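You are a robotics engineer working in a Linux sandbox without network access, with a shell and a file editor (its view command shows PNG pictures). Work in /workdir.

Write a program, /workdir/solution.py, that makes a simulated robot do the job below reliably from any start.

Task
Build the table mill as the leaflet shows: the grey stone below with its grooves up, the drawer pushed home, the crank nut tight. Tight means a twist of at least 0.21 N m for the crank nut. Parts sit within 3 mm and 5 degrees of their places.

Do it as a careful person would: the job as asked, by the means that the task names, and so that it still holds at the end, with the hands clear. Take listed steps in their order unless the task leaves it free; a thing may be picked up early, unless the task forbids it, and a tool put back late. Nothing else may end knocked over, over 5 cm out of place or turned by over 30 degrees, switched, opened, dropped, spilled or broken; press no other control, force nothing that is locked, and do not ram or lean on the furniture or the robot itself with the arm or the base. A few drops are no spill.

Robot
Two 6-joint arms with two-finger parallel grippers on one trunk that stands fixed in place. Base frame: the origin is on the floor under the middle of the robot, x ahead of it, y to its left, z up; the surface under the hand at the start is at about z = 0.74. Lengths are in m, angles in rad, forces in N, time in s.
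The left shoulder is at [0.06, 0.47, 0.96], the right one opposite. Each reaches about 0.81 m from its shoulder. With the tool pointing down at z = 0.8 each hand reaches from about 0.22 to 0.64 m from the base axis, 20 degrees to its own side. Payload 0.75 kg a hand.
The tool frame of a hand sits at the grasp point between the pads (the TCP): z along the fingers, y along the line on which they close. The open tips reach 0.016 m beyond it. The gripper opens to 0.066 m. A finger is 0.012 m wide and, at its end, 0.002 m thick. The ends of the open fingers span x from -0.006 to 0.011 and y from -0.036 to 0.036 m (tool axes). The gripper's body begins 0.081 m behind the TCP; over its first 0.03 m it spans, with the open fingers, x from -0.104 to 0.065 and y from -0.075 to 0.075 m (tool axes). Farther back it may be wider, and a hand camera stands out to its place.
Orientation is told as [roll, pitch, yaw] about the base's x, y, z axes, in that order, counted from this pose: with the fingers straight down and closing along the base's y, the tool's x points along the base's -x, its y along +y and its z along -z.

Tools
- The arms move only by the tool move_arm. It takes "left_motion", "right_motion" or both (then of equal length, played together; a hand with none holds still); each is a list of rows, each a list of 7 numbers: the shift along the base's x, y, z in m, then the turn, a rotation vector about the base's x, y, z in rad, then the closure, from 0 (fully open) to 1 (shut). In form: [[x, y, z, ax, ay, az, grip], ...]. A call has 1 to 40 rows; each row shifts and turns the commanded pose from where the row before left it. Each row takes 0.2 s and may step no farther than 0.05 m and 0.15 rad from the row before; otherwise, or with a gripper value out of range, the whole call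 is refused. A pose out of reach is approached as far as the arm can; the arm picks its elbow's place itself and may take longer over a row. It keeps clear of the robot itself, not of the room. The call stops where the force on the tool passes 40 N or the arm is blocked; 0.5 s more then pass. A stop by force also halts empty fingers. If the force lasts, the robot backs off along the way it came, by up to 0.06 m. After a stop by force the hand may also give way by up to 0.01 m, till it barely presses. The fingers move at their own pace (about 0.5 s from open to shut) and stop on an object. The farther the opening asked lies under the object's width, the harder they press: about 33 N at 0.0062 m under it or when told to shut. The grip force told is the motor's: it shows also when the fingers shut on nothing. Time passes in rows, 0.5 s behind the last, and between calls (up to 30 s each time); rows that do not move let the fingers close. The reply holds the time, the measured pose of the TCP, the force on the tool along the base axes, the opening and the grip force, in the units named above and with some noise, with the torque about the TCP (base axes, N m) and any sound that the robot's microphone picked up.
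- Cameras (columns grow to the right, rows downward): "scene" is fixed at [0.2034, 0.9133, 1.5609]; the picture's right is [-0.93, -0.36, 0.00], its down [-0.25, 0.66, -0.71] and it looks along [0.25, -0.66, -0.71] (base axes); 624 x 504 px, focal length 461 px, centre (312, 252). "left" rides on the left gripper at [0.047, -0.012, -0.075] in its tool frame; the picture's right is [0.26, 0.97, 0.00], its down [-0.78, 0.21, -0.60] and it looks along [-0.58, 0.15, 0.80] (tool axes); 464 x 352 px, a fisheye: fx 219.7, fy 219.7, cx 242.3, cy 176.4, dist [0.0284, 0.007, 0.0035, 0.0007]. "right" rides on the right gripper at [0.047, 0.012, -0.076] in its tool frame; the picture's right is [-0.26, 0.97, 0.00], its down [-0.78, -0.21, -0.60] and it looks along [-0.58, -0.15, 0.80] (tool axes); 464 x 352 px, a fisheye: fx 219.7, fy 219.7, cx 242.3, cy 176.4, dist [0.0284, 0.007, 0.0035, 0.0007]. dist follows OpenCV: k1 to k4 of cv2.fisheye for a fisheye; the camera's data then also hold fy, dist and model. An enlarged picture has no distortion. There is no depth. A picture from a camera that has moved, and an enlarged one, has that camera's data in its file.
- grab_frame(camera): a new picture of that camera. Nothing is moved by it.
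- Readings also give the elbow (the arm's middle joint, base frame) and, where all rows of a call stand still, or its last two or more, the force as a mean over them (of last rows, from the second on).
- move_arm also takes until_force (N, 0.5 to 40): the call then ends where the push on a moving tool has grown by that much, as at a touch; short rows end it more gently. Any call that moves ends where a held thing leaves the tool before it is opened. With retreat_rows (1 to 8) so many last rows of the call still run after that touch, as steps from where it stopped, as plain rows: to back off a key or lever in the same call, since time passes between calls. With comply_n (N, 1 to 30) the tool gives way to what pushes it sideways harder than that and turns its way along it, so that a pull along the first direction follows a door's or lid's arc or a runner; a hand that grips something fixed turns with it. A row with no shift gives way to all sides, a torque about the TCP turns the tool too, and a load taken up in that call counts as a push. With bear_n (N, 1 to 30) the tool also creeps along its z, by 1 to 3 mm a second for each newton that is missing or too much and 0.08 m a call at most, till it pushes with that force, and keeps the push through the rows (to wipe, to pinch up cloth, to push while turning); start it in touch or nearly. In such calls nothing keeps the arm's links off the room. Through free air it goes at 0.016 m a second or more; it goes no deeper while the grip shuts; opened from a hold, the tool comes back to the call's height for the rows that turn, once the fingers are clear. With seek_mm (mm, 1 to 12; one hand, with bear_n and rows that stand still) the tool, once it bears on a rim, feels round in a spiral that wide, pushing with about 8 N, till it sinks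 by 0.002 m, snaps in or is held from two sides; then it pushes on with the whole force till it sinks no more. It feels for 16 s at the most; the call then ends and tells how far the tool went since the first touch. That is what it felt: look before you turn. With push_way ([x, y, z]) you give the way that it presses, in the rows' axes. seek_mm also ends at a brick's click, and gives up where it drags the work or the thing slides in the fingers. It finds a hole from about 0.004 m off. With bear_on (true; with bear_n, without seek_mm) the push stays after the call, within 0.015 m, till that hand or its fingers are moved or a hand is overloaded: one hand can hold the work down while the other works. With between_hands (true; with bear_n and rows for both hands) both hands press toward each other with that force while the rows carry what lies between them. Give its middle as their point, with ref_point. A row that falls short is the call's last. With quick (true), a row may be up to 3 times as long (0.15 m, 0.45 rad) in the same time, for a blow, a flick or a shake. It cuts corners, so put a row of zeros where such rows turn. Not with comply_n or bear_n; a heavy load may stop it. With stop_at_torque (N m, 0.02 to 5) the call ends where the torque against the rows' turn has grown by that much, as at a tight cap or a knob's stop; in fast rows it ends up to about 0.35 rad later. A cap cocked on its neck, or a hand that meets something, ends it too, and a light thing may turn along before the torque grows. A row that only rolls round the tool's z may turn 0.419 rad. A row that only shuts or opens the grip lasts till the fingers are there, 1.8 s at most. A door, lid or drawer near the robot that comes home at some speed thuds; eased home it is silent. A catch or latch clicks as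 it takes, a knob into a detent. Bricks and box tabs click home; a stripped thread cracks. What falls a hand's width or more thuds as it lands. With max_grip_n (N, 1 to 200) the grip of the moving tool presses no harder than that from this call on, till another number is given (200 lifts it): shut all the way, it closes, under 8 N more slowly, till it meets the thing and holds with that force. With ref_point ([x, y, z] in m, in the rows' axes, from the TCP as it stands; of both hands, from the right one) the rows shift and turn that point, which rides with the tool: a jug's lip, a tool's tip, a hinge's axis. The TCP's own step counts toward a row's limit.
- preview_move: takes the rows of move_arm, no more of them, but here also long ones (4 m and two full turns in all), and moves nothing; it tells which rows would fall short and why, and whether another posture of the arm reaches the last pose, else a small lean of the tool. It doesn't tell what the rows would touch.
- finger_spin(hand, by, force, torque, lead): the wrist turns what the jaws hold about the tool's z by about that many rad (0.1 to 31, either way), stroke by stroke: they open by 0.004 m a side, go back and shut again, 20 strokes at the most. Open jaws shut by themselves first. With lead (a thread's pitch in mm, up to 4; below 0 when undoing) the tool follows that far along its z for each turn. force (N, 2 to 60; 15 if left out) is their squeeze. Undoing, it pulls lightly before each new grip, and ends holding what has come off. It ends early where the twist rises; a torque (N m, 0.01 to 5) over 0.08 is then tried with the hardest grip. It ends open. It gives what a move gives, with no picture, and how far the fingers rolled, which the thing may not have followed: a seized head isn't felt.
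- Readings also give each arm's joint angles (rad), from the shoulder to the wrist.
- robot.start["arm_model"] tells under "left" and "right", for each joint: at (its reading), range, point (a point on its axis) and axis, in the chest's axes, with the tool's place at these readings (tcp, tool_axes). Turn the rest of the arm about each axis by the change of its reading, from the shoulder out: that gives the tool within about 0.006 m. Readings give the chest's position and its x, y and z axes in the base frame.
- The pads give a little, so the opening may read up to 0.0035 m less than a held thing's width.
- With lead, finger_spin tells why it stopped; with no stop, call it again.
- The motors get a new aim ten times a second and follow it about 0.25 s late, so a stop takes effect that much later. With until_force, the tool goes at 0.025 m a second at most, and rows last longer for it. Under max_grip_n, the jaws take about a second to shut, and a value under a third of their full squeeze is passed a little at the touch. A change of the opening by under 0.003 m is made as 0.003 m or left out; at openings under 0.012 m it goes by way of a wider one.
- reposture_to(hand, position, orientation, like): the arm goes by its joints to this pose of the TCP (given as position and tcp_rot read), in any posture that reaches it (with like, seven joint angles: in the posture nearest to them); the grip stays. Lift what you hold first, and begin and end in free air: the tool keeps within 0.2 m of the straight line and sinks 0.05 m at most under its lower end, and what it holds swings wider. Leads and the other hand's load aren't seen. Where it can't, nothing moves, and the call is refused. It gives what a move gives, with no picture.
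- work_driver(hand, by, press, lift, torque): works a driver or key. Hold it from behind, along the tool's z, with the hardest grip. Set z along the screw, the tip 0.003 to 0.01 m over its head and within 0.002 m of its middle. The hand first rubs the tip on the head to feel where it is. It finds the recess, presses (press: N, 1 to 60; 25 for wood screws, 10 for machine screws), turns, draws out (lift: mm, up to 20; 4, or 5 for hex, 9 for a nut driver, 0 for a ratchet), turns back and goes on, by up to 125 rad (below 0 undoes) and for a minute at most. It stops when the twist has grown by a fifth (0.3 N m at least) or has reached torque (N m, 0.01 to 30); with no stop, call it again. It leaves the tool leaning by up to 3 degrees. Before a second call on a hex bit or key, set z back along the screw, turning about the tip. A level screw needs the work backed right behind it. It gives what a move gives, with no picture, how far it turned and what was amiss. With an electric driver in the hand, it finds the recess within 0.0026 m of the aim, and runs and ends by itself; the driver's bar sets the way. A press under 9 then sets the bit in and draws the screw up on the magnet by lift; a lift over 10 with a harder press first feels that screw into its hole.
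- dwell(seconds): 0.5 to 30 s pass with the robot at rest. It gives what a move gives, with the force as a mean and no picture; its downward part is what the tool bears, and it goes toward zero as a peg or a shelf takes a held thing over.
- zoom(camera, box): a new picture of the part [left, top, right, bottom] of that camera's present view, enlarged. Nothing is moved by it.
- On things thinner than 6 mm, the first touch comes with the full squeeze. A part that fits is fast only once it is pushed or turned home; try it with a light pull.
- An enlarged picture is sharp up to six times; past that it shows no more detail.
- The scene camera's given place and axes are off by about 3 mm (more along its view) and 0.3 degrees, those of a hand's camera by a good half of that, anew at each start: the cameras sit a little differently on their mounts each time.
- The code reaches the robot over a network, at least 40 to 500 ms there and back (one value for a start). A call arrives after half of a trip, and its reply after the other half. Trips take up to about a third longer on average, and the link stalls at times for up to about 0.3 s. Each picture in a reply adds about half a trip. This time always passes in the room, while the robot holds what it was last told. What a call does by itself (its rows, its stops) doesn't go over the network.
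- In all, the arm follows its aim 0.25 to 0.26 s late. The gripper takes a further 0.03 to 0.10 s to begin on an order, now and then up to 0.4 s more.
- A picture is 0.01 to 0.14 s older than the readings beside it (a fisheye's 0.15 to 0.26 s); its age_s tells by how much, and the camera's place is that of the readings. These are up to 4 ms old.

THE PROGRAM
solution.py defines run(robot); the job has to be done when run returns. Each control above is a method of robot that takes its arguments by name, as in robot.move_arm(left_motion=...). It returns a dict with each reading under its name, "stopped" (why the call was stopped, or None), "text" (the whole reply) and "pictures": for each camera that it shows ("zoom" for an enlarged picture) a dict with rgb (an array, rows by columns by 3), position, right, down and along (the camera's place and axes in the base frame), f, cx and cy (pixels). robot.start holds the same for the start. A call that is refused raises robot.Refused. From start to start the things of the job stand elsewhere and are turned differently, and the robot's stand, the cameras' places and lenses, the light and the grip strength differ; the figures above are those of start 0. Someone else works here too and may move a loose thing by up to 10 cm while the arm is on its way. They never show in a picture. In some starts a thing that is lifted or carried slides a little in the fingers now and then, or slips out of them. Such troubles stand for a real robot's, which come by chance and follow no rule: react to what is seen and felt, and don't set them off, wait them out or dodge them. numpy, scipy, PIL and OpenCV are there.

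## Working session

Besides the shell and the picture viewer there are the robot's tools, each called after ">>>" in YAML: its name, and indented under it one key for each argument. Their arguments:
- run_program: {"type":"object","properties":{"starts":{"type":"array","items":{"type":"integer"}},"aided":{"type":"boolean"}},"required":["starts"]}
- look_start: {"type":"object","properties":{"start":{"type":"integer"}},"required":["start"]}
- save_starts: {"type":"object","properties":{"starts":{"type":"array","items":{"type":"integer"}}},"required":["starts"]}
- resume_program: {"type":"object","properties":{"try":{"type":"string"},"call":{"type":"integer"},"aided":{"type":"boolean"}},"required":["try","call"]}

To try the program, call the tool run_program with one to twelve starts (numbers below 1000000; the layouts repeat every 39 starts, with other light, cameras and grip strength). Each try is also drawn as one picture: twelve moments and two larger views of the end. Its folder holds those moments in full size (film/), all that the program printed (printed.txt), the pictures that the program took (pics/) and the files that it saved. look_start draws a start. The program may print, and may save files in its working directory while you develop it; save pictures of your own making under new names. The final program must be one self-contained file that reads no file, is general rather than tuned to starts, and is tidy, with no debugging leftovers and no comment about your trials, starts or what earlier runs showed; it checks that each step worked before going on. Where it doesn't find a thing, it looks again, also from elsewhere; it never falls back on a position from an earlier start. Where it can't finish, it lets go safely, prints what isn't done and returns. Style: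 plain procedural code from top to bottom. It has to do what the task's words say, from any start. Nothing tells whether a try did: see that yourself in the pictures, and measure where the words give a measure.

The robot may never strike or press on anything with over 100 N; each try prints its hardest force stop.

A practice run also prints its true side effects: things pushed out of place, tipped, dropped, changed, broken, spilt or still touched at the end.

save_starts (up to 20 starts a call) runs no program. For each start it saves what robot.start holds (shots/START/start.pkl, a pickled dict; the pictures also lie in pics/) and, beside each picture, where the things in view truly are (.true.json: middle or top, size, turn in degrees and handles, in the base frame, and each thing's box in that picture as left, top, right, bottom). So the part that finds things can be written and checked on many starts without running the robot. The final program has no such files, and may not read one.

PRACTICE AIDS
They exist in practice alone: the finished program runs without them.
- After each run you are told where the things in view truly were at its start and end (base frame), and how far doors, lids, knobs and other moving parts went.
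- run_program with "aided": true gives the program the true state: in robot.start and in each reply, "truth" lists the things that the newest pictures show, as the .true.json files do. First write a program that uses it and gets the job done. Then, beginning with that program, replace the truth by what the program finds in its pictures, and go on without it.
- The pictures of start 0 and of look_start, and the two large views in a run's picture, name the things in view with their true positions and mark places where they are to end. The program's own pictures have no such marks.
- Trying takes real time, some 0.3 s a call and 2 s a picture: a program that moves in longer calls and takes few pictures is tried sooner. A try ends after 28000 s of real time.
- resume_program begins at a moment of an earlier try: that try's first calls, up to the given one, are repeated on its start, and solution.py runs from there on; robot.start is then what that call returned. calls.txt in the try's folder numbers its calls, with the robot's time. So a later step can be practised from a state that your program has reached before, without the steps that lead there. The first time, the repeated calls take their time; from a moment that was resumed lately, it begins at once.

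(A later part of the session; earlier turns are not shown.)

>>> run_program:
  starts: [41,44,45,46,52,54,55,56,57,59]

```text
start 41: the program ran to its end; ended at 2190 s after 1353 calls; force stops 0; side effects: none; picture: runs/046_start41/film.png
truly, at the start (base frame, m): flour drawer middle [0.348, -0.08, 0.768], turned -90.0 degrees; bed stone middle [0.523, 0.332, 0.764], turned -113.0 degrees; mill spindle middle [0.35, 0.52, 0.784], turned -90.0 degrees; iron rynd middle [0.274, 0.525, 0.757], turned -107.0 degrees; runner stone middle [0.316, 0.407, 0.767], turned 72.0 degrees; stone case middle [0.532, 0.512, 0.789], turned 14.0 degrees; brass damsel middle [0.4, 0.494, 0.779], turned 163.0 degrees; turned leg middle [0.35, -0.165, 0.817], turned -90.0 degrees; turned leg middle [0.35, -0.215, 0.817], turned -90.0 degrees; turned leg middle [0.35, -0.265, 0.817], turned -90.0 degrees; turned leg middle [0.35, -0.315, 0.817], turned -90.0 degrees; hopper frame middle [0.49, -0.339, 0.758], turned 155.0 degrees; mill hopper middle [0.565, -0.105, 0.788], turned -90.0 degrees; hopper lid middle [0.455, -0.075, 0.767], turned -90.0 degrees; crank handle middle [0.305, 0.277, 0.775], turned 128.0 degrees; crank nut middle [0.36, 0.025, 0.761], turned -90.0 degrees
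truly, at the end (base frame, m): flour drawer middle [0.467, 0.153, 0.776], turned -90.0 degrees; runner stone middle [0.525, 0.154, 0.853], turned -169.0 degrees; stone case middle [0.524, 0.154, 0.849], turned 44.0 degrees; turned leg middle [0.592, 0.086, 0.862], turned -47.0 degrees; turned leg middle [0.594, 0.222, 0.862], turned -105.0 degrees; turned leg middle [0.457, 0.223, 0.862], turned -1.0 degrees; turned leg middle [0.457, 0.087, 0.862], turned -149.0 degrees; hopper frame middle [0.525, 0.154, 0.918], turned -90.0 degrees; mill hopper middle [0.526, 0.154, 0.946], turned 89.0 degrees; hopper lid middle [0.526, 0.154, 0.99], turned -90.0 degrees; crank handle middle [0.525, 0.006, 0.841], turned -89.0 degrees; crank nut middle [0.524, 0.014, 0.841], turned -77.0 degrees
The mill is built and its nut is tight.

start 44: the program ran to its end; ended at 2093 s after 1639 calls; force stops 0; side effects: none; picture: runs/046_start44/film.png
truly, at the start (base frame, m): flour drawer middle [0.325, -0.1, 0.768], turned 63.0 degrees; bed stone middle [0.604, 0.335, 0.764], turned 177.0 degrees; mill spindle middle [0.35, 0.52, 0.784], turned -90.0 degrees; iron rynd middle [0.298, 0.461, 0.759], turned 35.0 degrees; runner stone middle [0.415, 0.335, 0.767], turned -90.0 degrees; stone case middle [0.581, 0.513, 0.789], turned -150.0 degrees; brass damsel middle [0.293, 0.537, 0.779], turned 122.0 degrees; turned leg middle [0.35, -0.165, 0.817], turned -90.0 degrees; turned leg middle [0.35, -0.215, 0.817], turned -90.0 degrees; turned leg middle [0.35, -0.265, 0.817], turned -90.0 degrees; turned leg middle [0.35, -0.315, 0.817], turned -90.0 degrees; hopper frame middle [0.542, -0.264, 0.758], turned -176.0 degrees; mill hopper middle [0.565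, -0.105, 0.788], turned -90.0 degrees; hopper lid middle [0.455, -0.075, 0.767], turned -90.0 degrees; crank handle middle [0.316, 0.336, 0.775], turned -90.0 degrees; crank nut middle [0.36, 0.025, 0.761], turned -90.0 degrees
truly, at the end (base frame, m): flour drawer middle [0.468, 0.153, 0.776], turned -90.0 degrees; runner stone middle [0.526, 0.152, 0.853], turned -16.0 degrees; stone case middle [0.525, 0.155, 0.849], turned 135.0 degrees; brass damsel middle [0.527, 0.153, 0.877], turned -148.0 degrees; turned leg middle [0.594, 0.086, 0.862], turned -45.0 degrees; turned leg middle [0.595, 0.222, 0.862], turned -91.0 degrees; turned leg middle [0.458, 0.222, 0.862], turned -135.0 degrees; turned leg middle [0.458, 0.086, 0.862], turned -151.0 degrees; hopper frame middle [0.527, 0.153, 0.918], turned -90.0 degrees; mill hopper middle [0.527, 0.153, 0.946], turned 0.0 degrees; hopper lid middle [0.527, 0.154, 0.99], turned -90.0 degrees; crank handle middle [0.525, 0.006, 0.841], turned -90.0 degrees; crank nut middle [0.526, 0.014, 0.841], turned -147.0 degrees
The mill is built and its nut is tight.

start 45: the program ran to its end; ended at 594 s after 361 calls; force stops 0; side effects: none; picture: runs/046_start45/film.png
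truly, at the start (base frame, m): flour drawer middle [0.307, -0.097, 0.768], turned -135.0 degrees; bed stone middle [0.612, 0.331, 0.764], turned -160.0 degrees; mill spindle middle [0.35, 0.52, 0.784], turned -90.0 degrees; iron rynd middle [0.298, 0.223, 0.759], turned 12.0 degrees; runner stone middle [0.437, 0.349, 0.767], turned -5.0 degrees; stone case middle [0.517, 0.5, 0.789], turned -177.0 degrees; brass damsel middle [0.314, 0.415, 0.779], turned -15.0 degrees; turned leg middle [0.35, -0.165, 0.817], turned -90.0 degrees; turned leg middle [0.35, -0.215, 0.817], turned -90.0 degrees; turned leg middle [0.35, -0.265, 0.817], turned -90.0 degrees; turned leg middle [0.35, -0.315, 0.817], turned -90.0 degrees; hopper frame middle [0.595, -0.331, 0.758], turned -164.0 degrees; mill hopper middle [0.565, -0.105, 0.788], turned -90.0 degrees; hopper lid middle [0.455, -0.075, 0.767], turned -90.0 degrees; crank handle middle [0.3, 0.504, 0.775], turned 75.0 degrees; crank nut middle [0.36, 0.025, 0.761], turned -90.0 degrees
truly, at the end (base frame, m): flour drawer middle [0.483, 0.158, 0.776], turned -93.0 degrees; bed stone middle [0.612, 0.331, 0.764], turned -160.0 degrees; mill spindle middle [0.35, 0.52, 0.784], turned -90.0 degrees; iron rynd middle [0.298, 0.223, 0.759], turned 12.0 degrees; runner stone middle [0.395, 0.421, 0.767], turned -5.0 degrees; stone case middle [0.517, 0.5, 0.789], turned -177.0 degrees; brass damsel middle [0.314, 0.415, 0.779], turned -15.0 degrees; turned leg middle [0.35, -0.165, 0.817], turned -90.0 degrees; turned leg middle [0.35, -0.215, 0.817], turned -90.0 degrees; turned leg middle [0.35, -0.265, 0.817], turned -90.0 degrees; turned leg middle [0.35, -0.315, 0.817], turned -90.0 degrees; hopper frame middle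 [0.595, -0.331, 0.758], turned -164.0 degrees; mill hopper middle [0.565, -0.105, 0.788], turned -90.0 degrees; hopper lid middle [0.455, -0.075, 0.767], turned -90.0 degrees; crank handle middle [0.3, 0.504, 0.775], turned 75.0 degrees; crank nut middle [0.36, 0.025, 0.761], turned -90.0 degrees
Trying anew: the drawer is not to be made out in the left hand.
Trying anew: no hand can get at the bed.
Trying anew: no hand can get at the bed.
Trying anew: no hand can get at the bed.
Trying anew: no hand can get at the bed.
Trying anew: no hand can get at the bed.
Trying anew: no hand can get at the bed.
Trying anew: no hand can get at the bed.
Trying anew: no hand can get at the bed.
Trying anew: no hand can get at the bed.
Not done: bed, spindle, rynd, runner, case, damsel, leg1, leg2, leg3, leg4, frame, hopper, crank, lid, nut, tightening.

start 46: the program ran to its end; ended at 2330 s after 1570 calls; force stops 0; side effects: none; picture: runs/046_start46/film.png
truly, at the start (base frame, m): flour drawer middle [0.302, -0.045, 0.768], turned -72.0 degrees; bed stone middle [0.565, 0.398, 0.764], turned 98.0 degrees; mill spindle middle [0.35, 0.52, 0.784], turned -90.0 degrees; iron rynd middle [0.378, 0.467, 0.759], turned -178.0 degrees; runner stone middle [0.415, 0.335, 0.767], turned -90.0 degrees; stone case middle [0.545, 0.577, 0.789], turned 109.0 degrees; brass damsel middle [0.314, 0.498, 0.779], turned -80.0 degrees; turned leg middle [0.35, -0.165, 0.817], turned -90.0 degrees; turned leg middle [0.35, -0.215, 0.817], turned -90.0 degrees; turned leg middle [0.35, -0.265, 0.817], turned -90.0 degrees; turned leg middle [0.35, -0.315, 0.817], turned -90.0 degrees; hopper frame middle [0.57, -0.272, 0.758], turned -66.0 degrees; mill hopper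 middle [0.565, -0.105, 0.788], turned -90.0 degrees; hopper lid middle [0.455, -0.075, 0.767], turned -90.0 degrees; crank handle middle [0.316, 0.337, 0.775], turned -90.0 degrees; crank nut middle [0.36, 0.025, 0.761], turned -90.0 degrees
truly, at the end (base frame, m): flour drawer middle [0.467, 0.154, 0.776], turned -90.0 degrees; runner stone middle [0.526, 0.155, 0.853], turned -15.0 degrees; stone case middle [0.524, 0.154, 0.849], turned 90.0 degrees; turned leg middle [0.594, 0.222, 0.862], turned -105.0 degrees; turned leg middle [0.457, 0.222, 0.862], turned -151.0 degrees; turned leg middle [0.456, 0.086, 0.862], turned -150.0 degrees; hopper frame middle [0.526, 0.154, 0.918], turned -90.0 degrees; mill hopper middle [0.527, 0.154, 0.946], turned 0.0 degrees; hopper lid middle [0.528, 0.155, 0.99], turned -90.0 degrees; crank handle middle [0.525, 0.006, 0.841], turned -90.0 degrees; crank nut middle [0.524, 0.014, 0.841], turned -132.0 degrees
The mill is built and its nut is tight.

start 52: the program ran to its end; ended at 1925 s after 1502 calls; force stops 0; side effects: none; picture: runs/046_start52/film.png
truly, at the start (base frame, m): flour drawer middle [0.289, -0.066, 0.768], turned -159.0 degrees; bed stone middle [0.56, 0.335, 0.764], turned -90.0 degrees; mill spindle middle [0.35, 0.52, 0.784], turned -90.0 degrees; iron rynd middle [0.407, 0.565, 0.759], turned -21.0 degrees; runner stone middle [0.429, 0.341, 0.767], turned -157.0 degrees; stone case middle [0.592, 0.59, 0.785], turned 155.0 degrees; brass damsel middle [0.294, 0.539, 0.779], turned -161.0 degrees; turned leg middle [0.35, -0.165, 0.817], turned -90.0 degrees; turned leg middle [0.35, -0.215, 0.817], turned -90.0 degrees; turned leg middle [0.35, -0.265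, 0.817], turned -90.0 degrees; turned leg middle [0.35, -0.315, 0.817], turned -90.0 degrees; hopper frame middle [0.543, -0.3, 0.758], turned -145.0 degrees; mill hopper middle [0.623, -0.099, 0.788], turned 12.0 degrees; hopper lid middle [0.455, -0.075, 0.767], turned -90.0 degrees; crank handle middle [0.305, 0.304, 0.775], turned -85.0 degrees; crank nut middle [0.36, 0.025, 0.761], turned -90.0 degrees
truly, at the end (base frame, m): flour drawer middle [0.467, 0.154, 0.776], turned -90.0 degrees; runner stone middle [0.525, 0.155, 0.853], turned -36.0 degrees; stone case middle [0.525, 0.155, 0.849], turned 89.0 degrees; brass damsel middle [0.526, 0.153, 0.877], turned 12.0 degrees; turned leg middle [0.594, 0.086, 0.862], turned -32.0 degrees; turned leg middle [0.594, 0.223, 0.862], turned -104.0 degrees; turned leg middle [0.457, 0.223, 0.862], turned 16.0 degrees; turned leg middle [0.457, 0.087, 0.862], turned -150.0 degrees; hopper frame middle [0.525, 0.155, 0.918], turned -90.0 degrees; mill hopper middle [0.526, 0.154, 0.946], turned 180.0 degrees; hopper lid middle [0.526, 0.154, 0.99], turned -90.0 degrees; crank handle middle [0.526, 0.006, 0.841], turned -90.0 degrees; crank nut middle [0.525, 0.014, 0.841], turned -16.0 degrees
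Trying anew: the nut is not where it should be.
The mill is built and its nut is tight.

start 54: the program ran to its end; ended at 2515 s after 1594 calls; force stops 0; side effects: none; picture: runs/046_start54/film.png
truly, at the start (base frame, m): flour drawer middle [0.3, -0.097, 0.768], turned 93.0 degrees; bed stone middle [0.588, 0.335, 0.764], turned 99.0 degrees; mill spindle middle [0.35, 0.52, 0.784], turned -90.0 degrees; iron rynd middle [0.459, 0.362, 0.759], turned 112.0 degrees; runner stone middle [0.347, 0.335, 0.767], turned 90.0 degrees; stone case middle [0.569, 0.526, 0.789], turned 166.0 degrees; brass damsel middle [0.287, 0.462, 0.779], turned -44.0 degrees; turned leg middle [0.35, -0.165, 0.817], turned -90.0 degrees; turned leg middle [0.35, -0.215, 0.817], turned -90.0 degrees; turned leg middle [0.35, -0.265, 0.817], turned -90.0 degrees; turned leg middle [0.35, -0.315, 0.817], turned -90.0 degrees; hopper frame middle [0.572, -0.324, 0.758], turned -110.0 degrees; mill hopper middle [0.619, -0.119, 0.788], turned -178.0 degrees; hopper lid middle [0.483, -0.145, 0.767], turned 13.0 degrees; crank handle middle [0.377, 0.595, 0.772], turned 47.0 degrees; crank nut middle [0.36, 0.025, 0.761], turned -90.0 degrees
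truly, at the end (base frame, m): flour drawer middle [0.468, 0.153, 0.776], turned -90.0 degrees; stone case middle [0.525, 0.154, 0.849], turned 180.0 degrees; turned leg middle [0.594, 0.222, 0.862], turned -104.0 degrees; turned leg middle [0.458, 0.222, 0.862], turned -117.0 degrees; turned leg middle [0.458, 0.086, 0.862], turned -151.0 degrees; hopper frame middle [0.526, 0.153, 0.918], turned -90.0 degrees; mill hopper middle [0.526, 0.153, 0.946], turned -90.0 degrees; hopper lid middle [0.526, 0.153, 0.99], turned 89.0 degrees; crank handle middle [0.525, 0.005, 0.841], turned -90.0 degrees; crank nut middle [0.526, 0.014, 0.841], turned -135.0 degrees
The mill is built and its nut is tight.

start 55: the program ran to its end; ended at 372 s after 251 calls; force stops 0; side effects: none; picture: runs/046_start55/film.png
truly, at the start (base frame, m): flour drawer middle [0.334, -0.146, 0.768], turned -40.0 degrees; bed stone middle [0.607, 0.3, 0.764], turned -160.0 degrees; mill spindle middle [0.35, 0.47, 0.784], turned -90.0 degrees; iron rynd middle [0.422, 0.386, 0.759], turned -92.0 degrees; runner stone middle [0.415, 0.285, 0.767], turned -90.0 degrees; stone case middle [0.578, 0.47, 0.789], turned 164.0 degrees; brass damsel middle [0.46, 0.453, 0.779], turned 164.0 degrees; turned leg middle [0.35, -0.215, 0.817], turned -90.0 degrees; turned leg middle [0.35, -0.265, 0.817], turned -90.0 degrees; turned leg middle [0.35, -0.315, 0.817], turned -90.0 degrees; turned leg middle [0.35, -0.365, 0.817], turned -90.0 degrees; hopper frame middle [0.582, -0.386, 0.758], turned -92.0 degrees; mill hopper middle [0.608, -0.195, 0.788], turned 138.0 degrees; hopper lid middle [0.455, -0.125, 0.767], turned -90.0 degrees; crank handle middle [0.297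, 0.17, 0.775], turned 55.0 degrees; crank nut middle [0.36, -0.025, 0.761], turned -90.0 degrees
truly, at the end (base frame, m): flour drawer middle [0.467, 0.106, 0.776], turned -90.0 degrees; bed stone middle [0.563, 0.336, 0.764], turned -161.0 degrees; mill spindle middle [0.35, 0.47, 0.784], turned -90.0 degrees; iron rynd middle [0.422, 0.386, 0.759], turned -92.0 degrees; runner stone middle [0.415, 0.285, 0.767], turned -90.0 degrees; stone case middle [0.578, 0.47, 0.789], turned 164.0 degrees; brass damsel middle [0.46, 0.453, 0.779], turned 164.0 degrees; turned leg middle [0.35, -0.215, 0.817], turned -90.0 degrees; turned leg middle [0.35, -0.265, 0.817], turned -90.0 degrees; turned leg middle [0.35, -0.315, 0.817], turned -90.0 degrees; turned leg middle [0.35, -0.365, 0.817], turned -90.0 degrees; hopper frame middle [0.582, -0.386, 0.758], turned -92.0 degrees; mill hopper middle [0.608, -0.195, 0.788], turned 138.0 degrees; hopper lid middle [0.455, -0.125, 0.767], turned -90.0 degrees; crank handle middle [0.297, 0.17, 0.775], turned 55.0 degrees; crank nut middle [0.36, -0.025, 0.761], turned -90.0 degrees
Trying anew: the bed has moved.
Trying anew: no hand can get at the bed.
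Trying anew: no hand can get at the bed.
Trying anew: no hand can get at the bed.
Trying anew: no hand can get at the bed.
Trying anew: no hand can get at the bed.
Trying anew: no hand can get at the bed.
Trying anew: no hand can get at the bed.
Trying anew: no hand can get at the bed.
Not done: bed, spindle, rynd, runner, case, damsel, leg1, leg2, leg3, leg4, frame, hopper, crank, lid, nut, tightening.

start 56: the program ran to its end; ended at 2524 s after 1516 calls; force stops 0; side effects: none; picture: runs/046_start56/film.png
truly, at the start (base frame, m): flour drawer middle [0.304, -0.053, 0.768], turned 141.0 degrees; bed stone middle [0.622, 0.35, 0.764], turned -2.0 degrees; mill spindle middle [0.35, 0.52, 0.784], turned -90.0 degrees; iron rynd middle [0.432, 0.57, 0.759], turned -136.0 degrees; runner stone middle [0.415, 0.335, 0.767], turned -90.0 degrees; stone case middle [0.564, 0.553, 0.789], turned 12.0 degrees; brass damsel middle [0.453, 0.503, 0.779], turned -86.0 degrees; turned leg middle [0.35, -0.165, 0.817], turned -90.0 degrees; turned leg middle [0.35, -0.215, 0.817], turned -90.0 degrees; turned leg middle [0.35, -0.265, 0.817], turned -90.0 degrees; turned leg middle [0.35, -0.315, 0.817], turned -90.0 degrees; hopper frame middle [0.52, -0.34, 0.758], turned -36.0 degrees; mill hopper middle [0.598, -0.104, 0.788], turned -159.0 degrees; hopper lid middle [0.455, -0.075, 0.767], turned -90.0 degrees; crank handle middle [0.302, 0.554, 0.775], turned 83.0 degrees; crank nut middle [0.36, 0.025, 0.761], turned -90.0 degrees
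truly, at the end (base frame, m): flour drawer middle [0.47, 0.153, 0.776], turned -91.0 degrees; stone case middle [0.527, 0.155, 0.849], turned -1.0 degrees; turned leg middle [0.596, 0.085, 0.862], turned -30.0 degrees; turned leg middle [0.597, 0.221, 0.862], turned -105.0 degrees; turned leg middle [0.461, 0.222, 0.862], turned -120.0 degrees; turned leg middle [0.46, 0.087, 0.862], turned -168.0 degrees; hopper frame middle [0.528, 0.153, 0.918], turned 90.0 degrees; mill hopper middle [0.528, 0.153, 0.946], turned -91.0 degrees; hopper lid middle [0.528, 0.153, 0.99], turned -90.0 degrees; crank handle middle [0.527, 0.005, 0.841], turned -90.0 degrees; crank nut middle [0.527, 0.014, 0.841], turned -138.0 degrees
The mill is built and its nut is tight.

start 57: the program ran to its end; ended at 2261 s after 1658 calls; force stops 0; side effects: none; picture: runs/046_start57/film.png
truly, at the start (base frame, m): flour drawer middle [0.304, -0.061, 0.768], turned 83.0 degrees; bed stone middle [0.612, 0.328, 0.764], turned -16.0 degrees; mill spindle middle [0.35, 0.52, 0.784], turned -90.0 degrees; iron rynd middle [0.307, 0.437, 0.759], turned -107.0 degrees; runner stone middle [0.415, 0.335, 0.767], turned -90.0 degrees; stone case middle [0.53, 0.524, 0.789], turned -157.0 degrees; brass damsel middle [0.281, 0.262, 0.779], turned 91.0 degrees; turned leg middle [0.35, -0.165, 0.817], turned -90.0 degrees; turned leg middle [0.35, -0.215, 0.817], turned -90.0 degrees; turned leg middle [0.35, -0.265, 0.817], turned -90.0 degrees; turned leg middle [0.35, -0.315, 0.817], turned -90.0 degrees; hopper frame middle [0.495, -0.269, 0.758], turned -99.0 degrees; mill hopper middle [0.565, -0.105, 0.788], turned -90.0 degrees; hopper lid middle [0.455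, -0.075, 0.767], turned -90.0 degrees; crank handle middle [0.297, 0.11, 0.775], turned 60.0 degrees; crank nut middle [0.36, 0.025, 0.761], turned -90.0 degrees
truly, at the end (base frame, m): flour drawer middle [0.467, 0.153, 0.776], turned -90.0 degrees; stone case middle [0.525, 0.154, 0.849], turned -135.0 degrees; turned leg middle [0.593, 0.086, 0.862], turned -44.0 degrees; turned leg middle [0.593, 0.222, 0.862], turned -109.0 degrees; turned leg middle [0.457, 0.222, 0.862], turned -34.0 degrees; turned leg middle [0.457, 0.087, 0.862], turned 32.0 degrees; hopper frame middle [0.525, 0.153, 0.918], turned -90.0 degrees; mill hopper middle [0.525, 0.154, 0.946], turned 89.0 degrees; hopper lid middle [0.525, 0.153, 0.99], turned -91.0 degrees; crank handle middle [0.524, 0.006, 0.841], turned -92.0 degrees; crank nut middle [0.525, 0.014, 0.841], turned -134.0 degrees
Trying anew: the left arm stopped in row 4 (left hand): the held thing left the tool.
Trying anew: there is no clear way for the left arm.
Trying anew: the leg has moved.
Trying anew: the leg has moved.
The mill is built and its nut is tight.

start 59: the program ran to its end; ended at 1920 s after 1460 calls; force stops 0; side effects: none; picture: runs/046_start59/film.png
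truly, at the start (base frame, m): flour drawer middle [0.316, -0.111, 0.768], turned 98.0 degrees; bed stone middle [0.593, 0.349, 0.764], turned -166.0 degrees; mill spindle middle [0.35, 0.52, 0.784], turned -90.0 degrees; iron rynd middle [0.314, 0.441, 0.759], turned 52.0 degrees; runner stone middle [0.415, 0.335, 0.767], turned -90.0 degrees; stone case middle [0.571, 0.53, 0.789], turned -4.0 degrees; brass damsel middle [0.425, 0.457, 0.779], turned 102.0 degrees; turned leg middle [0.35, -0.165, 0.817], turned -90.0 degrees; turned leg middle [0.35, -0.215, 0.817], turned -90.0 degrees; turned leg middle [0.35, -0.265, 0.817], turned -90.0 degrees; turned leg middle [0.35, -0.315, 0.817], turned -90.0 degrees; hopper frame middle [0.492, -0.331, 0.758], turned -174.0 degrees; mill hopper middle [0.565, -0.105, 0.788], turned -90.0 degrees; hopper lid middle [0.455, -0.075, 0.767], turned -90.0 degrees; crank handle middle [0.318, 0.248, 0.775], turned 87.0 degrees; crank nut middle [0.36, 0.025, 0.761], turned -90.0 degrees
truly, at the end (base frame, m): flour drawer middle [0.467, 0.153, 0.776], turned -90.0 degrees; runner stone middle [0.525, 0.154, 0.853], turned 165.0 degrees; stone case middle [0.524, 0.155, 0.849], turned 0.0 degrees; brass damsel middle [0.525, 0.153, 0.877], turned -34.0 degrees; turned leg middle [0.594, 0.086, 0.862], turned -30.0 degrees; turned leg middle [0.594, 0.222, 0.862], turned -106.0 degrees; turned leg middle [0.457, 0.223, 0.862], turned 28.0 degrees; turned leg middle [0.457, 0.086, 0.862], turned -152.0 degrees; hopper frame middle [0.525, 0.154, 0.918], turned -90.0 degrees; mill hopper middle [0.525, 0.155, 0.946], turned 90.0 degrees; hopper lid middle [0.525, 0.154, 0.99], turned -90.0 degrees; crank handle middle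 [0.525, 0.006, 0.841], turned -90.0 degrees; crank nut middle [0.525, 0.014, 0.841], turned -138.0 degrees
The mill is built and its nut is tight.
```

```bash
cd /workdir && grep -n -v "calibrate\|settle\|slide\|relax" runs/046_start45/log.txt | cut -c1-190 | sed -n 18,110p
```

```text
30:[33 105 36]  finds rynd False 0.19@[364. 22.]
31:[33 105 36]  measure drawer True score 0.79 s:0.83/263 s:0.82/240 r:0.64/147 moved [0 0 0 -0.9 0.7 -0.4]
32:[33 105 36]  measure spindle True score 0.65 s:0.66/39 s:0.68/38 s:0.69/42 l:0.61/24 moved [-0.1 0.3 0 0.3 -0.5 0]
33:[33 105 37]  measure runner True score 0.82 s:0.83/264 s:0.84/249 s:0.83/294 s:0.85/196 moved [0 0 0.1 -2 -0.3 0]
34:[33 105 37]  measure case True score 0.67 s:0.74/300 s:0.75/300 s:0.72/300 l:0.60/300 moved [0.1 0 0.1 -1.6 -1.6 0.3]
35:[33 105 37]  measure damsel True score 0.64 s:0.67/105 s:0.68/99 s:0.68/111 l:0.49/54 moved [0 0 0 1.2 0.8 0]
36:[33 105 37]  measure leg1 True score 0.80 s:0.84/125 s:0.81/111 s:0.82/136 r:0.65/74 moved [-0.3 -0.4 0.2 1.5 -0.5 0]
37:[33 105 37]  measure leg2 True score 0.74 s:0.80/125 s:0.77/110 s:0.78/131 r:0.66/60 moved [-0.4 -0.3 0.4 1.6 -0.4 0]
38:[33 105 37]  measure leg3 True score 0.74 s:0.78/119 s:0.75/110 s:0.78/128 r:0.76/77 moved [-0.4 -0.4 0.4 2.3 -0.6 0]
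39:[33 105 37]  measure leg4 True score 0.76 s:0.76/116 s:0.75/106 s:0.76/114 r:0.77/80 moved [-0.5 -0.3 0.5 0 -1.6 0]
40:[33 105 38]  measure frame True score 0.76 s:0.78/300 s:0.77/300 s:0.79/300 s:0.78/300 moved [0 -0.1 0 0.2 -0.2 0.1]
41:[33 105 38]  measure hopper True score 0.67 s:0.71/300 s:0.74/300 s:0.72/300 r:0.65/300 moved [0 0.1 0 1.1 -1 -1]
42:[33 105 38]  measure crank True score 0.71 s:0.75/243 s:0.74/229 l:0.59/138 l:0.69/102 moved [0 0 0 -1.1 -2.4 -0.5]
43:[33 105 38]  measure lid True score 0.83 s:0.88/198 s:0.85/235 s:0.70/213 s:0.87/202 moved [-0.1 0 0 0.8 -0.6 1.9]
44:[33 105 39]  measure nut True score 0.74 s:0.84/78 s:0.80/75 s:0.81/67 s:0.80/81 moved [0 -0.1 0 -3.3 2.9 -18.5]
45:[33 105 51]  finds bed False 0.40@[612. 332.] 0.36@[610. 332.] 0.13@[485. 503.] 0.11@[ 274. -111.] 0.09@[634. -76.]
46:[33 105 51]  finds rynd True 0.46@[296. 223.] 0.46@[296. 223.] 0.23@[586. 354.] 0.16@[621. 336.] 0.14@[611. 363.]
48:[36 135 53]  finds bed False 0.40@[612. 332.] 0.36@[610. 332.] 0.36@[610. 332.] 0.11@[557. 299.] 0.05@[567. 254.]
49:[36 135 55]  finds bed True 0.40@[609. 331.] 0.39@[611. 332.] 0.08@[655. 237.] 0.05@[623. 119.] 0.04@[617. 148.]
50:[36 135 55]  finds bed True 0.40@[609. 331.] 0.40@[612. 332.] 0.40@[612. 332.] 0.39@[611. 332.] 0.36@[610. 332.]
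51:[36 135 55]  finds rynd True 0.46@[296. 223.] 0.46@[296. 223.] 0.23@[586. 354.] 0.16@[621. 336.] 0.14@[611. 363.]
52:[36 135 55] > mount drawer
53:[38 135 55]  all_in_place (2) True
54:[38 135 56]  plan_fetching (0) drawer 2.6 left tilt 23 camz -0.39 w 4.0 at [-3.5 -24 36.2]
55:[38 135 56]  > take drawer 0.045
56:[39 148 56]   travel (1) left [1.6 3.2 -2 4.6 6 3.3]
58:[41 148 56]   measure drawer True score 0.75 l:0.72/300 s:0.78/300 moved [-0.1 0.1 0.3 0.1 -5.8 0.2]
62:[45 154 56]   measure drawer True score 0.72 l:0.72/300 moved [-0.3 -0.3 0.3 -2.5 0 -1.1]
66:[49 160 56]   set_opening (1) left 0.0 -> 2.7
69:[56 168 57]   measure drawer True score 0.71 l:0.62/300 s:0.79/300 moved [0.2 0 0.9 3.3 -1.4 -7.8]
70:[56 168 57]  > set_down left 0.008 0.008 0
71:[57 179 58]   travel (1) left [2.8 -0.4 -3.3 -7.1 -24.8 -1.1]
74:[61 184 61]   measure drawer True score 0.52 l:0.67/300 r:0.51/227 s:0.38/300 moved [-0.4 0.3 0.3 12.2 -8.1 37.4]
75:[61 184 61]   OFF drawer [-2.4 2.1 41.5 17.6 18.9] yaw 2.2 left
80:[72 199 67]   measure drawer False score 0.09 l:0.07/261 r:0.11/228 s:0.10/300 moved [0 0 0 0 0 0]
81:[72 199 68]   OFF drawer [-0.5 0.1 19.9 -25.9 -9.5] yaw -0.9 left
82:[72 199 68]   ! Setback the drawer is not to be made out in the left hand
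83:[72 199 68]  ! Setback the drawer is not to be made out in the left hand
84:[72 199 68] PRINT Trying anew: the drawer is not to be made out in the left hand.
85:[72 199 68] > take_stock
89:[81 224 68]  travel (1) right [0 -1 -3.4 1.2 0 8.1]
90:[82 224 68]  check_base 0.72/700 [8.3 1.5 -34.2]
92:[85 224 69]  measure drawer True score 0.53 l:0.64/300 s:0.42/274 moved [-1.2 -0.2 0.5 -17 -109 -37.8]
93:[85 224 69]  OFF drawer [5.8 -3 101.2 -40.6 -127.1] yaw -0.3 left
94:[93 224 70]  measure bed True score 0.68 s:0.70/248 s:0.67/274 s:0.68/263 moved [3.2 0.4 -1.6 12.4 16.7 -3.3]
95:[93 224 70]  measure spindle True score 0.67 s:0.64/39 s:0.66/37 s:0.71/42 moved [0.1 0.1 0 2.3 -1.2 0]
96:[93 224 70]  measure rynd True score 0.75 s:0.75/188 s:0.74/171 s:0.76/146 moved [1.1 0.2 0 -1.3 -1.5 0]
97:[93 224 70]  measure runner True score 0.80 s:0.79/300 s:0.80/300 s:0.82/300 s:0.78/237 moved [-0.5 0.5 0.5 9.1 5.1 0]
98:[93 224 70]  measure case True score 0.74 s:0.72/300 s:0.74/300 s:0.75/300 moved [-0.3 0.1 0.5 -0.1 1.1 0.2]
99:[93 224 70]  measure damsel True score 0.68 s:0.68/104 s:0.69/103 s:0.67/106 moved [0.3 0 -0.1 -0.4 0.5 0]
100:[93 224 70]  measure leg1 True score 0.81 s:0.84/124 s:0.81/113 s:0.80/135 moved [0.2 -0.1 -0.1 1.3 0.7 0]
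101:[93 224 70]  measure leg2 True score 0.78 s:0.79/124 s:0.75/110 s:0.80/133 moved [0.2 -0.1 -0.1 0.4 -0.3 0]
102:[93 224 70]  measure leg3 True score 0.77 s:0.77/119 s:0.76/111 s:0.77/130 moved [0.3 -0.2 -0.1 -0.2 -0.7 0]
103:[93 224 70]  measure leg4 True score 0.77 s:0.77/119 s:0.79/104 s:0.76/117 moved [0.1 0 -0.1 3.1 1.5 0]
104:[93 224 71]  measure frame True score 0.78 s:0.78/300 s:0.77/300 s:0.79/300 s:0.79/300 moved [0.2 0 0 0.3 0.3 0]
105:[93 224 71]  measure hopper True score 0.73 s:0.72/300 s:0.76/300 s:0.72/300 moved [-0.2 0.3 0.4 -1.4 -0.5 -0.2]
106:[93 224 71]  measure crank True score 0.75 s:0.75/240 s:0.74/232 moved [0.3 -0.1 -0.1 -0.9 0.3 -2.3]
107:[93 224 71]  measure lid True score 0.83 s:0.89/191 s:0.84/229 s:0.68/213 s:0.87/195 moved [0.4 -0.2 -0.2 0.4 0.1 -0.2]
108:[93 224 71]  measure nut True score 0.81 s:0.80/79 s:0.78/74 s:0.81/68 s:0.83/80 moved [0.3 -0.1 0 -2.8 1.7 -2]
109:[93 224 71] > mount drawer
110:[95 224 72]  all_in_place (2) True
111:[95 224 72]  > set_down left 0.008 0.008 0
112:[96 240 73]   travel (1) left [3.6 -0.9 -3.3 -3.3 -5.1 -5.2]
115:[100 245 80]   measure drawer True score 0.51 l:0.63/272 r:0.52/225 s:0.38/300 moved [-0.6 0 0 14.1 -0.7 26.4]
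116:[100 245 80]   OFF drawer [-2.2 2.4 40.9 17.3 6.2] yaw 1.7 left
121:[109 261 86]   measure drawer True score 0.51 l:0.51/173 r:0.51/226 s:0.50/289 moved [2.8 0.3 2.7 -15.2 -358 -20.6]
123:[112 272 86]  check_base 0.74/700 [7.8 -1.4 -15.9]
124:[112 272 87]  > set_down left 0.005 0.005
125:[113 277 87]   travel (1) right [-0.8 0.2 -1.2 1.9 -0.8 5.1]
126:[115 292 89]   travel (2) left [-0.9 -2.2 -1.6 3.8 1.4 -2.2]
129:[119 296 89]   measure drawer True score 0.67 l:0.78/241 r:0.61/196 s:0.62/300 moved [0.6 1.6 0 21.3 -4.5 3.5]
134:[124 301 90]   measure drawer True score 0.66 l:0.74/239 r:0.66/187 s:0.60/300 moved [0.4 0.2 0 1.6 -2.2 -5.3]
141:[132 310 90]   measure drawer True score 0.66 l:0.69/244 r:0.66/175 s:0.62/300 moved [-0.7 0 0 -4.2 -3.7 6.4]
146:[138 316 92]   measure drawer True score 0.64 l:0.68/243 r:0.64/176 s:0.62/300 moved [0 0 -0.1 -2.3 1.8 0]
148:[140 322 92]   set_opening (1) left 13.7 -> 14.0
153:[147 328 93]   measure drawer True score 0.71 l:0.69/295 r:0.69/300 s:0.74/286 moved [-5.6 -11.7 0.2 3.1 -9.4 3139]
154:[147 328 93]  plan_fetching (0) drawer 0.6 left tilt 0 camz -0.0 w 4.0 at [-2.5 -24 36]
155:[147 328 93]  > take drawer 0.045
156:[148 335 94]   travel (1) left [1 0.3 0.5 -0.3 1 -7.1]
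158:[149 335 94]   measure drawer True score 0.71 l:0.71/275 moved [0.2 -0.4 0.1 3.8 0 -1.5]
162:[152 339 94]   measure drawer True score 0.68 l:0.68/300 moved [0 0 -0.1 1.5 -1.4 0.2]
166:[156 345 94]   set_opening (1) left 0.0 -> 2.7
169:[161 352 94]   measure drawer True score 0.64 l:0.64/213 moved [-0.1 -0.5 0.4 1.1 2.5 2.6]
170:[161 352 95]  > set_down left 0.008 0.008 0
171:[162 358 96]   travel (1) left [2.9 -1.3 -0.6 2.8 -1 -5.7]
174:[166 361 98]   measure drawer True score 0.60 l:0.59/214 r:0.70/204 s:0.50/166 moved [0.2 0.1 -0.6 3.7 5.7 3]
175:[166 361 98]   OFF drawer [-2.3 1 38.2 2.9 4.2] yaw 0.4 left
180:[171 368 101]   measure drawer True score 0.62 l:0.64/216 r:0.71/208 s:0.49/165 moved [0 0.1 0 -0.1 -1.3 -0.9]
181:[171 368 101]   OFF drawer [0 -0.3 19.2 4.5 3.7] yaw 0.0 left
188:[179 378 103]   measure drawer True score 0.57 l:0.65/213 r:0.56/174 s:0.48/161 moved [0 0.1 -0.1 -0.7 -2.3 -0.5]
189:[179 378 103]   OFF drawer [0.4 0.7 1.8 0.7 -2] yaw 0.2 left
191:[181 385 103]   set_opening (1) left 13.7 -> 14.0
196:[189 392 103]   measure drawer True score 0.69 l:0.72/271 r:0.69/272 s:0.65/202 moved [0.1 0.1 0 5.2 -2.5 -2.5]
```

```bash
cd /workdir && grep -n -v "calibrate\|settle\|slide\|relax" runs/046_start55/log.txt | cut -c1-190 | tail -n +45 | head -60
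```

```text
72:[65 171 47]   measure drawer True score 0.70 l:0.68/253 r:0.71/272 moved [0.3 -0.2 -0.3 4.9 0 4]
73:[65 171 47]   OFF drawer [-2.6 -0.2 19.1 9.6 0.2] yaw 0.1 left
80:[73 179 48]   measure drawer True score 0.62 l:0.63/238 r:0.62/277 moved [0.3 0.2 -0.1 2.7 1.3 6]
81:[73 179 48]   OFF drawer [-2 -1.1 1.1 17.7 -1] yaw 0.4 left
86:[77 184 50]   measure drawer True score 0.64 l:0.64/228 r:0.65/273 moved [0 -0.3 0.2 -9.4 -4.7 -1.7]
87:[77 184 50]   OFF drawer [-0.8 -1.4 0.7 11.8 2.1] yaw 0.3 left
92:[82 189 51]   measure drawer True score 0.66 l:0.64/206 r:0.67/273 moved [0 -0.1 0.1 -2.3 -2.1 0.4]
93:[82 189 51]   OFF drawer [-1.3 -0.4 0.8 13.2 3.9] yaw 0.1 left
95:[84 194 51]   set_opening (1) left 13.8 -> 14.0
100:[90 200 51]   measure drawer True score 0.71 l:0.73/300 r:0.69/283 moved [-3 -0.6 0.2 -18.2 -2.6 14.2]
101:[90 200 51]   OFF drawer [-2.6 -0.5 0.2 -5.4 2.3] yaw 0.9 free
102:[91 200 51]  check_base 0.72/700 [0.1 -0.2 -0.4]
103:[91 200 51] > push_drawer
104:[92 210 53]  travel (1) left [-3.2 0.5 1.7 5.3 2.4 -2.7]
111:[113 238 53]  check_base 0.71/700 [0 0.1 -0.3]
114:[116 238 55]  measure drawer True score 0.58 l:0.61/131 r:0.56/97 s:0.57/99 moved [2.2 0.9 0.2 1 -6.4 -13.8]
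115:[117 238 55] > mount bed
116:[119 238 56]  all_in_place (2) True
117:[119 238 59]  plan_fetching (0) bed 4.3 left tilt 22 camz 0.38 w 40.7 at [-18.4 23.5 25.7]
118:[119 238 59]  > take bed 0.045
119:[120 257 60]   travel (1) left [-0.2 0.1 -1 1.4 4.1 3.6]
121:[122 257 62]   measure bed False score 0.04 l:0.04/171 s:0.03/300 moved [0 0 0 0 0 0]
123:[124 257 64]   measure bed True score 0.52 r:0.22/39 s:0.57/228 moved [-33 24.3 -19.5 -12.7 -77.5 0]
124:[125 263 64]   set_opening (1) left 48.8 -> 48.8
127:[128 267 64]   ! Setback the bed has moved
128:[128 267 64]  ! Setback the bed has moved
129:[128 267 64] PRINT Trying anew: the bed has moved.
130:[128 267 64] > take_stock
131:[130 280 65]  travel (2) left [-1.4 -0.2 -0.6 -3.5 -2.1 8.4]
132:[131 285 65]  travel (1) right [1.9 -0.5 -0.2 4 -1.4 -2]
133:[132 285 65]  check_base 0.74/700 [0 0 -0.1]
134:[142 285 65]  measure spindle True score 0.70 s:0.71/35 s:0.69/38 moved [-0.1 0.1 0 -0.6 0.8 0]
135:[142 285 65]  measure rynd True score 0.84 s:0.85/197 s:0.84/187 s:0.83/196 moved [-0.1 0.1 0.3 0.2 -0.3 0]
136:[142 285 66]  measure runner True score 0.89 s:0.89/280 s:0.90/262 s:0.89/296 moved [-0.1 0.1 0.1 1.2 0.3 0]
137:[142 285 66]  measure case True score 0.79 s:0.79/300 s:0.80/300 moved [0.3 -0.3 -0.7 -0.8 -0.2 -0.4]
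138:[142 285 66]  measure damsel True score 0.66 s:0.67/86 s:0.66/83 s:0.64/83 moved [0 0 -0.1 -0.5 0.2 0]
139:[142 285 66]  measure leg1 True score 0.79 s:0.79/115 s:0.79/106 s:0.79/119 moved [0 0 0 0.6 -0.3 0]
140:[142 285 66]  measure leg2 True score 0.73 s:0.75/112 s:0.74/100 s:0.71/115 moved [0 0 0 0.7 -1.5 0]
141:[142 285 66]  measure leg3 True score 0.70 s:0.67/102 s:0.80/60 s:0.65/50 moved [-0.1 0 0 0.7 -1.1 0]
142:[142 285 66]  measure leg4 True score 0.77 s:0.74/104 s:0.87/33 moved [-0.1 -0.1 0 2.1 -0.9 0]
143:[142 285 66]  measure frame True score 0.84 s:0.84/300 s:0.84/300 s:0.83/300 moved [-0.5 1 0.9 1.1 0.5 0.5]
144:[142 285 66]  measure hopper True score 0.71 s:0.70/300 s:0.73/300 s:0.73/300 s:0.70/300 moved [-1.1 2 2.2 2.3 -1.6 1.2]
145:[142 285 66]  measure crank True score 0.72 s:0.75/138 s:0.70/224 s:0.73/199 s:0.71/205 moved [0.1 -0.2 -0.3 -3.4 -0.8 -3.4]
146:[142 285 67]  measure lid True score 0.80 s:0.81/261 s:0.81/240 s:0.85/126 s:0.80/251 moved [0.3 -0.7 -0.7 -0.4 0.8 -1.8]
147:[142 285 67]  measure nut True score 0.78 s:0.78/74 s:0.77/69 s:0.78/77 s:0.78/66 moved [0 -0.1 0 -1.8 0.7 6]
148:[142 285 67] > mount bed
149:[144 285 67]  all_in_place (2) True
150:[144 285 68]  plan_fetching (0) bed inf None
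151:[144 285 68]  ! Setback no hand can get at the bed
152:[144 285 68] PRINT Trying anew: no hand can get at the bed.
153:[144 285 68] > take_stock
154:[145 294 68]  travel (1) left [2.1 -1.8 2.9 12.9 -0.3 -0.4]
155:[146 296 68]  travel (1) right [0.8 -1.5 -0.8 -2.8 0 -1.9]
156:[147 296 68]  check_base 0.72/700 [0 0 0.1]
157:[157 296 68]  measure spindle True score 0.70 s:0.71/35 s:0.70/38 moved [0 0 0 -0.4 0.6 0]
158:[157 296 68]  measure rynd True score 0.84 s:0.84/194 s:0.84/186 s:0.83/193 moved [-0.1 0.1 0.3 0.1 0.1 0]
159:[157 296 68]  measure runner True score 0.89 s:0.89/281 s:0.90/262 s:0.89/296 moved [-0.1 0.1 0.1 0.2 0.2 0]
160:[157 296 69]  measure case True score 0.79 s:0.79/300 s:0.80/300 moved [-0.2 0.1 0.1 0.7 1.1 -0.1]
161:[157 296 69]  measure damsel True score 0.67 s:0.67/89 s:0.67/84 s:0.66/88 moved [0 0 -0.1 0.7 0.3 0]
162:[157 296 69]  measure leg1 True score 0.78 s:0.77/105 s:0.77/102 s:0.79/108 moved [0 0 0 0.1 0.2 0]
```

View /workdir/runs/046_start45/film.png

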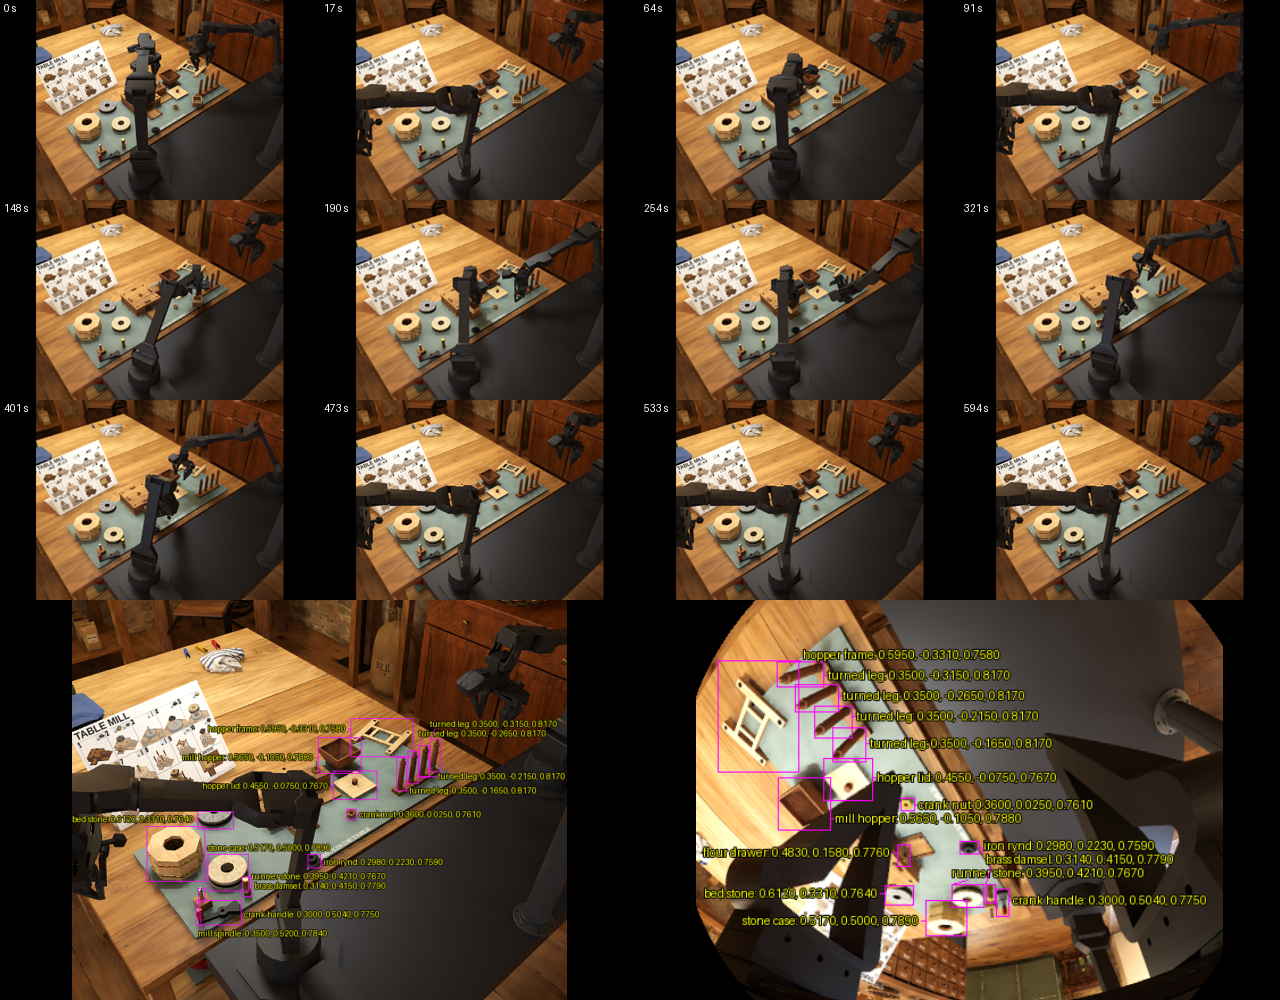

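```bash
cd /workdir && sed -n 70,92p runs/046_start45/log.txt | cut -c1-200; echo; sed -n 111,124p runs/046_start45/log.txt | cut -c1-200; grep -n "bed" runs/046_start45/log.txt | tail -n +8 | head -20 | cut -c1-200; ls runs/046_start45/dbg | head -40
```

```text
[56 168 57]  > set_down left 0.008 0.008 0
[57 179 58]   travel (1) left [2.8 -0.4 -3.3 -7.1 -24.8 -1.1]
[59 184 59]   calibrate left True score 0.66/181 [0.1 0.3 0.3 -1.5 4.3 0.6] r [0.1 0.2 0.1 -0.9 3.2 0.6]
[60 184 59]   calibrate right True score 0.63/622 [-0.7 1.1 0.2 4.4 1.9 0.1] r [-0.2 0.6 0.4 3 2 0.3]
[61 184 61]   measure drawer True score 0.52 l:0.67/300 r:0.51/227 s:0.38/300 moved [-0.4 0.3 0.3 12.2 -8.1 37.4]
[61 184 61]   OFF drawer [-2.4 2.1 41.5 17.6 18.9] yaw 2.2 left
[65 194 61]   settle (4) left [2.1 2.2 0.4 4.2 -10.4 8.7]
[69 199 61]   slide (4) left left 0.1 [-0.8 -0.4 -0.4 26.5 3.5 20.4] [-4.7 -6 -0.2]
[70 199 62]   calibrate left True score 0.47/190 [-3.7 -2.2 -0.3 0.7 -4.9 3.5] r [-2.3 -1.5 -0.1 0 -2.7 3]
[71 199 62]   calibrate right True score 0.44/566 [0.8 -0.3 -0.5 4.2 4.2 0.1] r [0.3 0.4 -0.1 5.8 4.7 0.2]
[72 199 67]   measure drawer False score 0.09 l:0.07/261 r:0.11/228 s:0.10/300 moved [0 0 0 0 0 0]
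[72 199 68]   OFF drawer [-0.5 0.1 19.9 -25.9 -9.5] yaw -0.9 left
[72 199 68]   ! Setback the drawer is not to be made out in the left hand
[72 199 68]  ! Setback the drawer is not to be made out in the left hand
[72 199 68] PRINT Trying anew: the drawer is not to be made out in the left hand.
[72 199 68] > take_stock
[75 212 68]  slide (3) left left -1.4 [-6.4 -2.3 -1.4 -12.9 -1.6 -16.3] [9.1 -7.5 -4.1]
[77 215 68]  slide (2) left left -1.5 [-2.1 0.6 -1.5 5.9 7.8 1.7] [4.1 -2.9 -3.8]
[80 220 68]  slide (3) left left -1.1 [-1.2 0.5 -1.1 2.1 5.9 -2.6] [-2.9 3.1 -3.1]
[81 224 68]  travel (1) right [0 -1 -3.4 1.2 0 8.1]
[82 224 68]  check_base 0.72/700 [8.3 1.5 -34.2]
[84 224 68]  calibrate left True score 0.63/287 [2.5 1 0.7 0.7 4.3 -2.6] r [0.9 0.2 0.5 0.6 2.4 -1.1]
[85 224 69]  measure drawer True score 0.53 l:0.64/300 s:0.42/274 moved [-1.2 -0.2 0.5 -17 -109 -37.8]

[95 224 72]  > set_down left 0.008 0.008 0
[96 240 73]   travel (1) left [3.6 -0.9 -3.3 -3.3 -5.1 -5.2]
[98 245 74]   calibrate left True score 0.66/191 [0.7 0.2 0.1 -0.1 2.8 -1] r [1.1 0.3 0.3 0.4 3.8 -1.4]
[99 245 74]   calibrate right True score 0.60/700 [-0.2 0.4 0.2 4 -1.4 2.4] r [0.1 0.1 -0.1 2 -0.4 1.3]
[100 245 80]   measure drawer True score 0.51 l:0.63/272 r:0.52/225 s:0.38/300 moved [-0.6 0 0 14.1 -0.7 26.4]
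[100 245 80]   OFF drawer [-2.2 2.4 40.9 17.3 6.2] yaw 1.7 left
[104 258 80]   settle (4) left [2.5 1.6 1.9 -3.5 -6.5 8.9]
[106 261 80]   slide (2) left left 0.3 [-4.4 0.5 -1.6 18.8 22.5 -2.6] [9.6 -8 -0.4]
[107 261 81]   calibrate left True score 0.34/248 [-0.8 -0.4 -0.2 0.9 -3 3.3] r [0 -0.2 0 0.9 -0.4 2]
[108 261 81]   calibrate right True score 0.46/653 [-0.1 -1.1 0.8 -1.6 -1.8 2.3] r [-0.1 -0.7 0.4 0.3 -2.3 2.4]
[109 261 86]   measure drawer True score 0.51 l:0.51/173 r:0.51/226 s:0.50/289 moved [2.8 0.3 2.7 -15.2 -358 -20.6]
[111 272 86]   slide (2) left left 0.6 [-0.9 -0.6 0.6 -6.8 -12 -2] [-0.2 0.3 -4.4]
[112 272 86]  check_base 0.74/700 [7.8 -1.4 -15.9]
[112 272 87]  > set_down left 0.005 0.005
211:[214 429 107] > mount bed
231:[231 449 123]  plan_fetching (0) bed inf None
232:[231 449 123]  ! Setback no hand can get at the bed
233:[231 449 123] PRINT Trying anew: no hand can get at the bed.
251:[245 472 128] > mount bed
253:[247 472 128]  plan_fetching (0) bed inf None
254:[247 472 128]  ! Setback no hand can get at the bed
255:[247 472 128] PRINT Trying anew: no hand can get at the bed.
273:[261 487 132] > mount bed
275:[263 487 132]  plan_fetching (0) bed inf None
276:[263 487 132]  ! Setback no hand can get at the bed
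277:[263 487 132] PRINT Trying anew: no hand can get at the bed.
295:[277 502 137] > mount bed
297:[279 502 137]  plan_fetching (0) bed inf None
298:[279 502 137]  ! Setback no hand can get at the bed
299:[279 502 137] PRINT Trying anew: no hand can get at the bed.
317:[293 517 142] > mount bed
319:[295 517 142]  plan_fetching (0) bed inf None
320:[295 517 142]  ! Setback no hand can get at the bed
321:[295 517 142] PRINT Trying anew: no hand can get at the bed.
0072_drawer_left.jpg
0072_drawer_right.jpg
0072_drawer_scene.jpg
0100_drawer_left.jpg
0100_drawer_right.jpg
0100_drawer_scene.jpg
0109_drawer_left.jpg
0109_drawer_right.jpg
0109_drawer_scene.jpg
0213_drawer_left.jpg
0213_drawer_right.jpg
0217_runner_scene.jpg
0231_runner_scene.jpg
state_112.pkl
state_147.pkl
state_161.pkl
state_190.pkl
state_214.pkl
state_217.pkl
state_231.pkl
state_245.pkl
state_247.pkl
state_261.pkl
state_263.pkl
state_277.pkl
state_279.pkl
state_293.pkl
state_295.pkl
state_309.pkl
state_311.pkl
state_325.pkl
state_327.pkl
state_341.pkl
state_343.pkl
state_357.pkl
state_36.pkl
state_361.pkl
state_38.pkl
state_56.pkl
state_72.pkl
```

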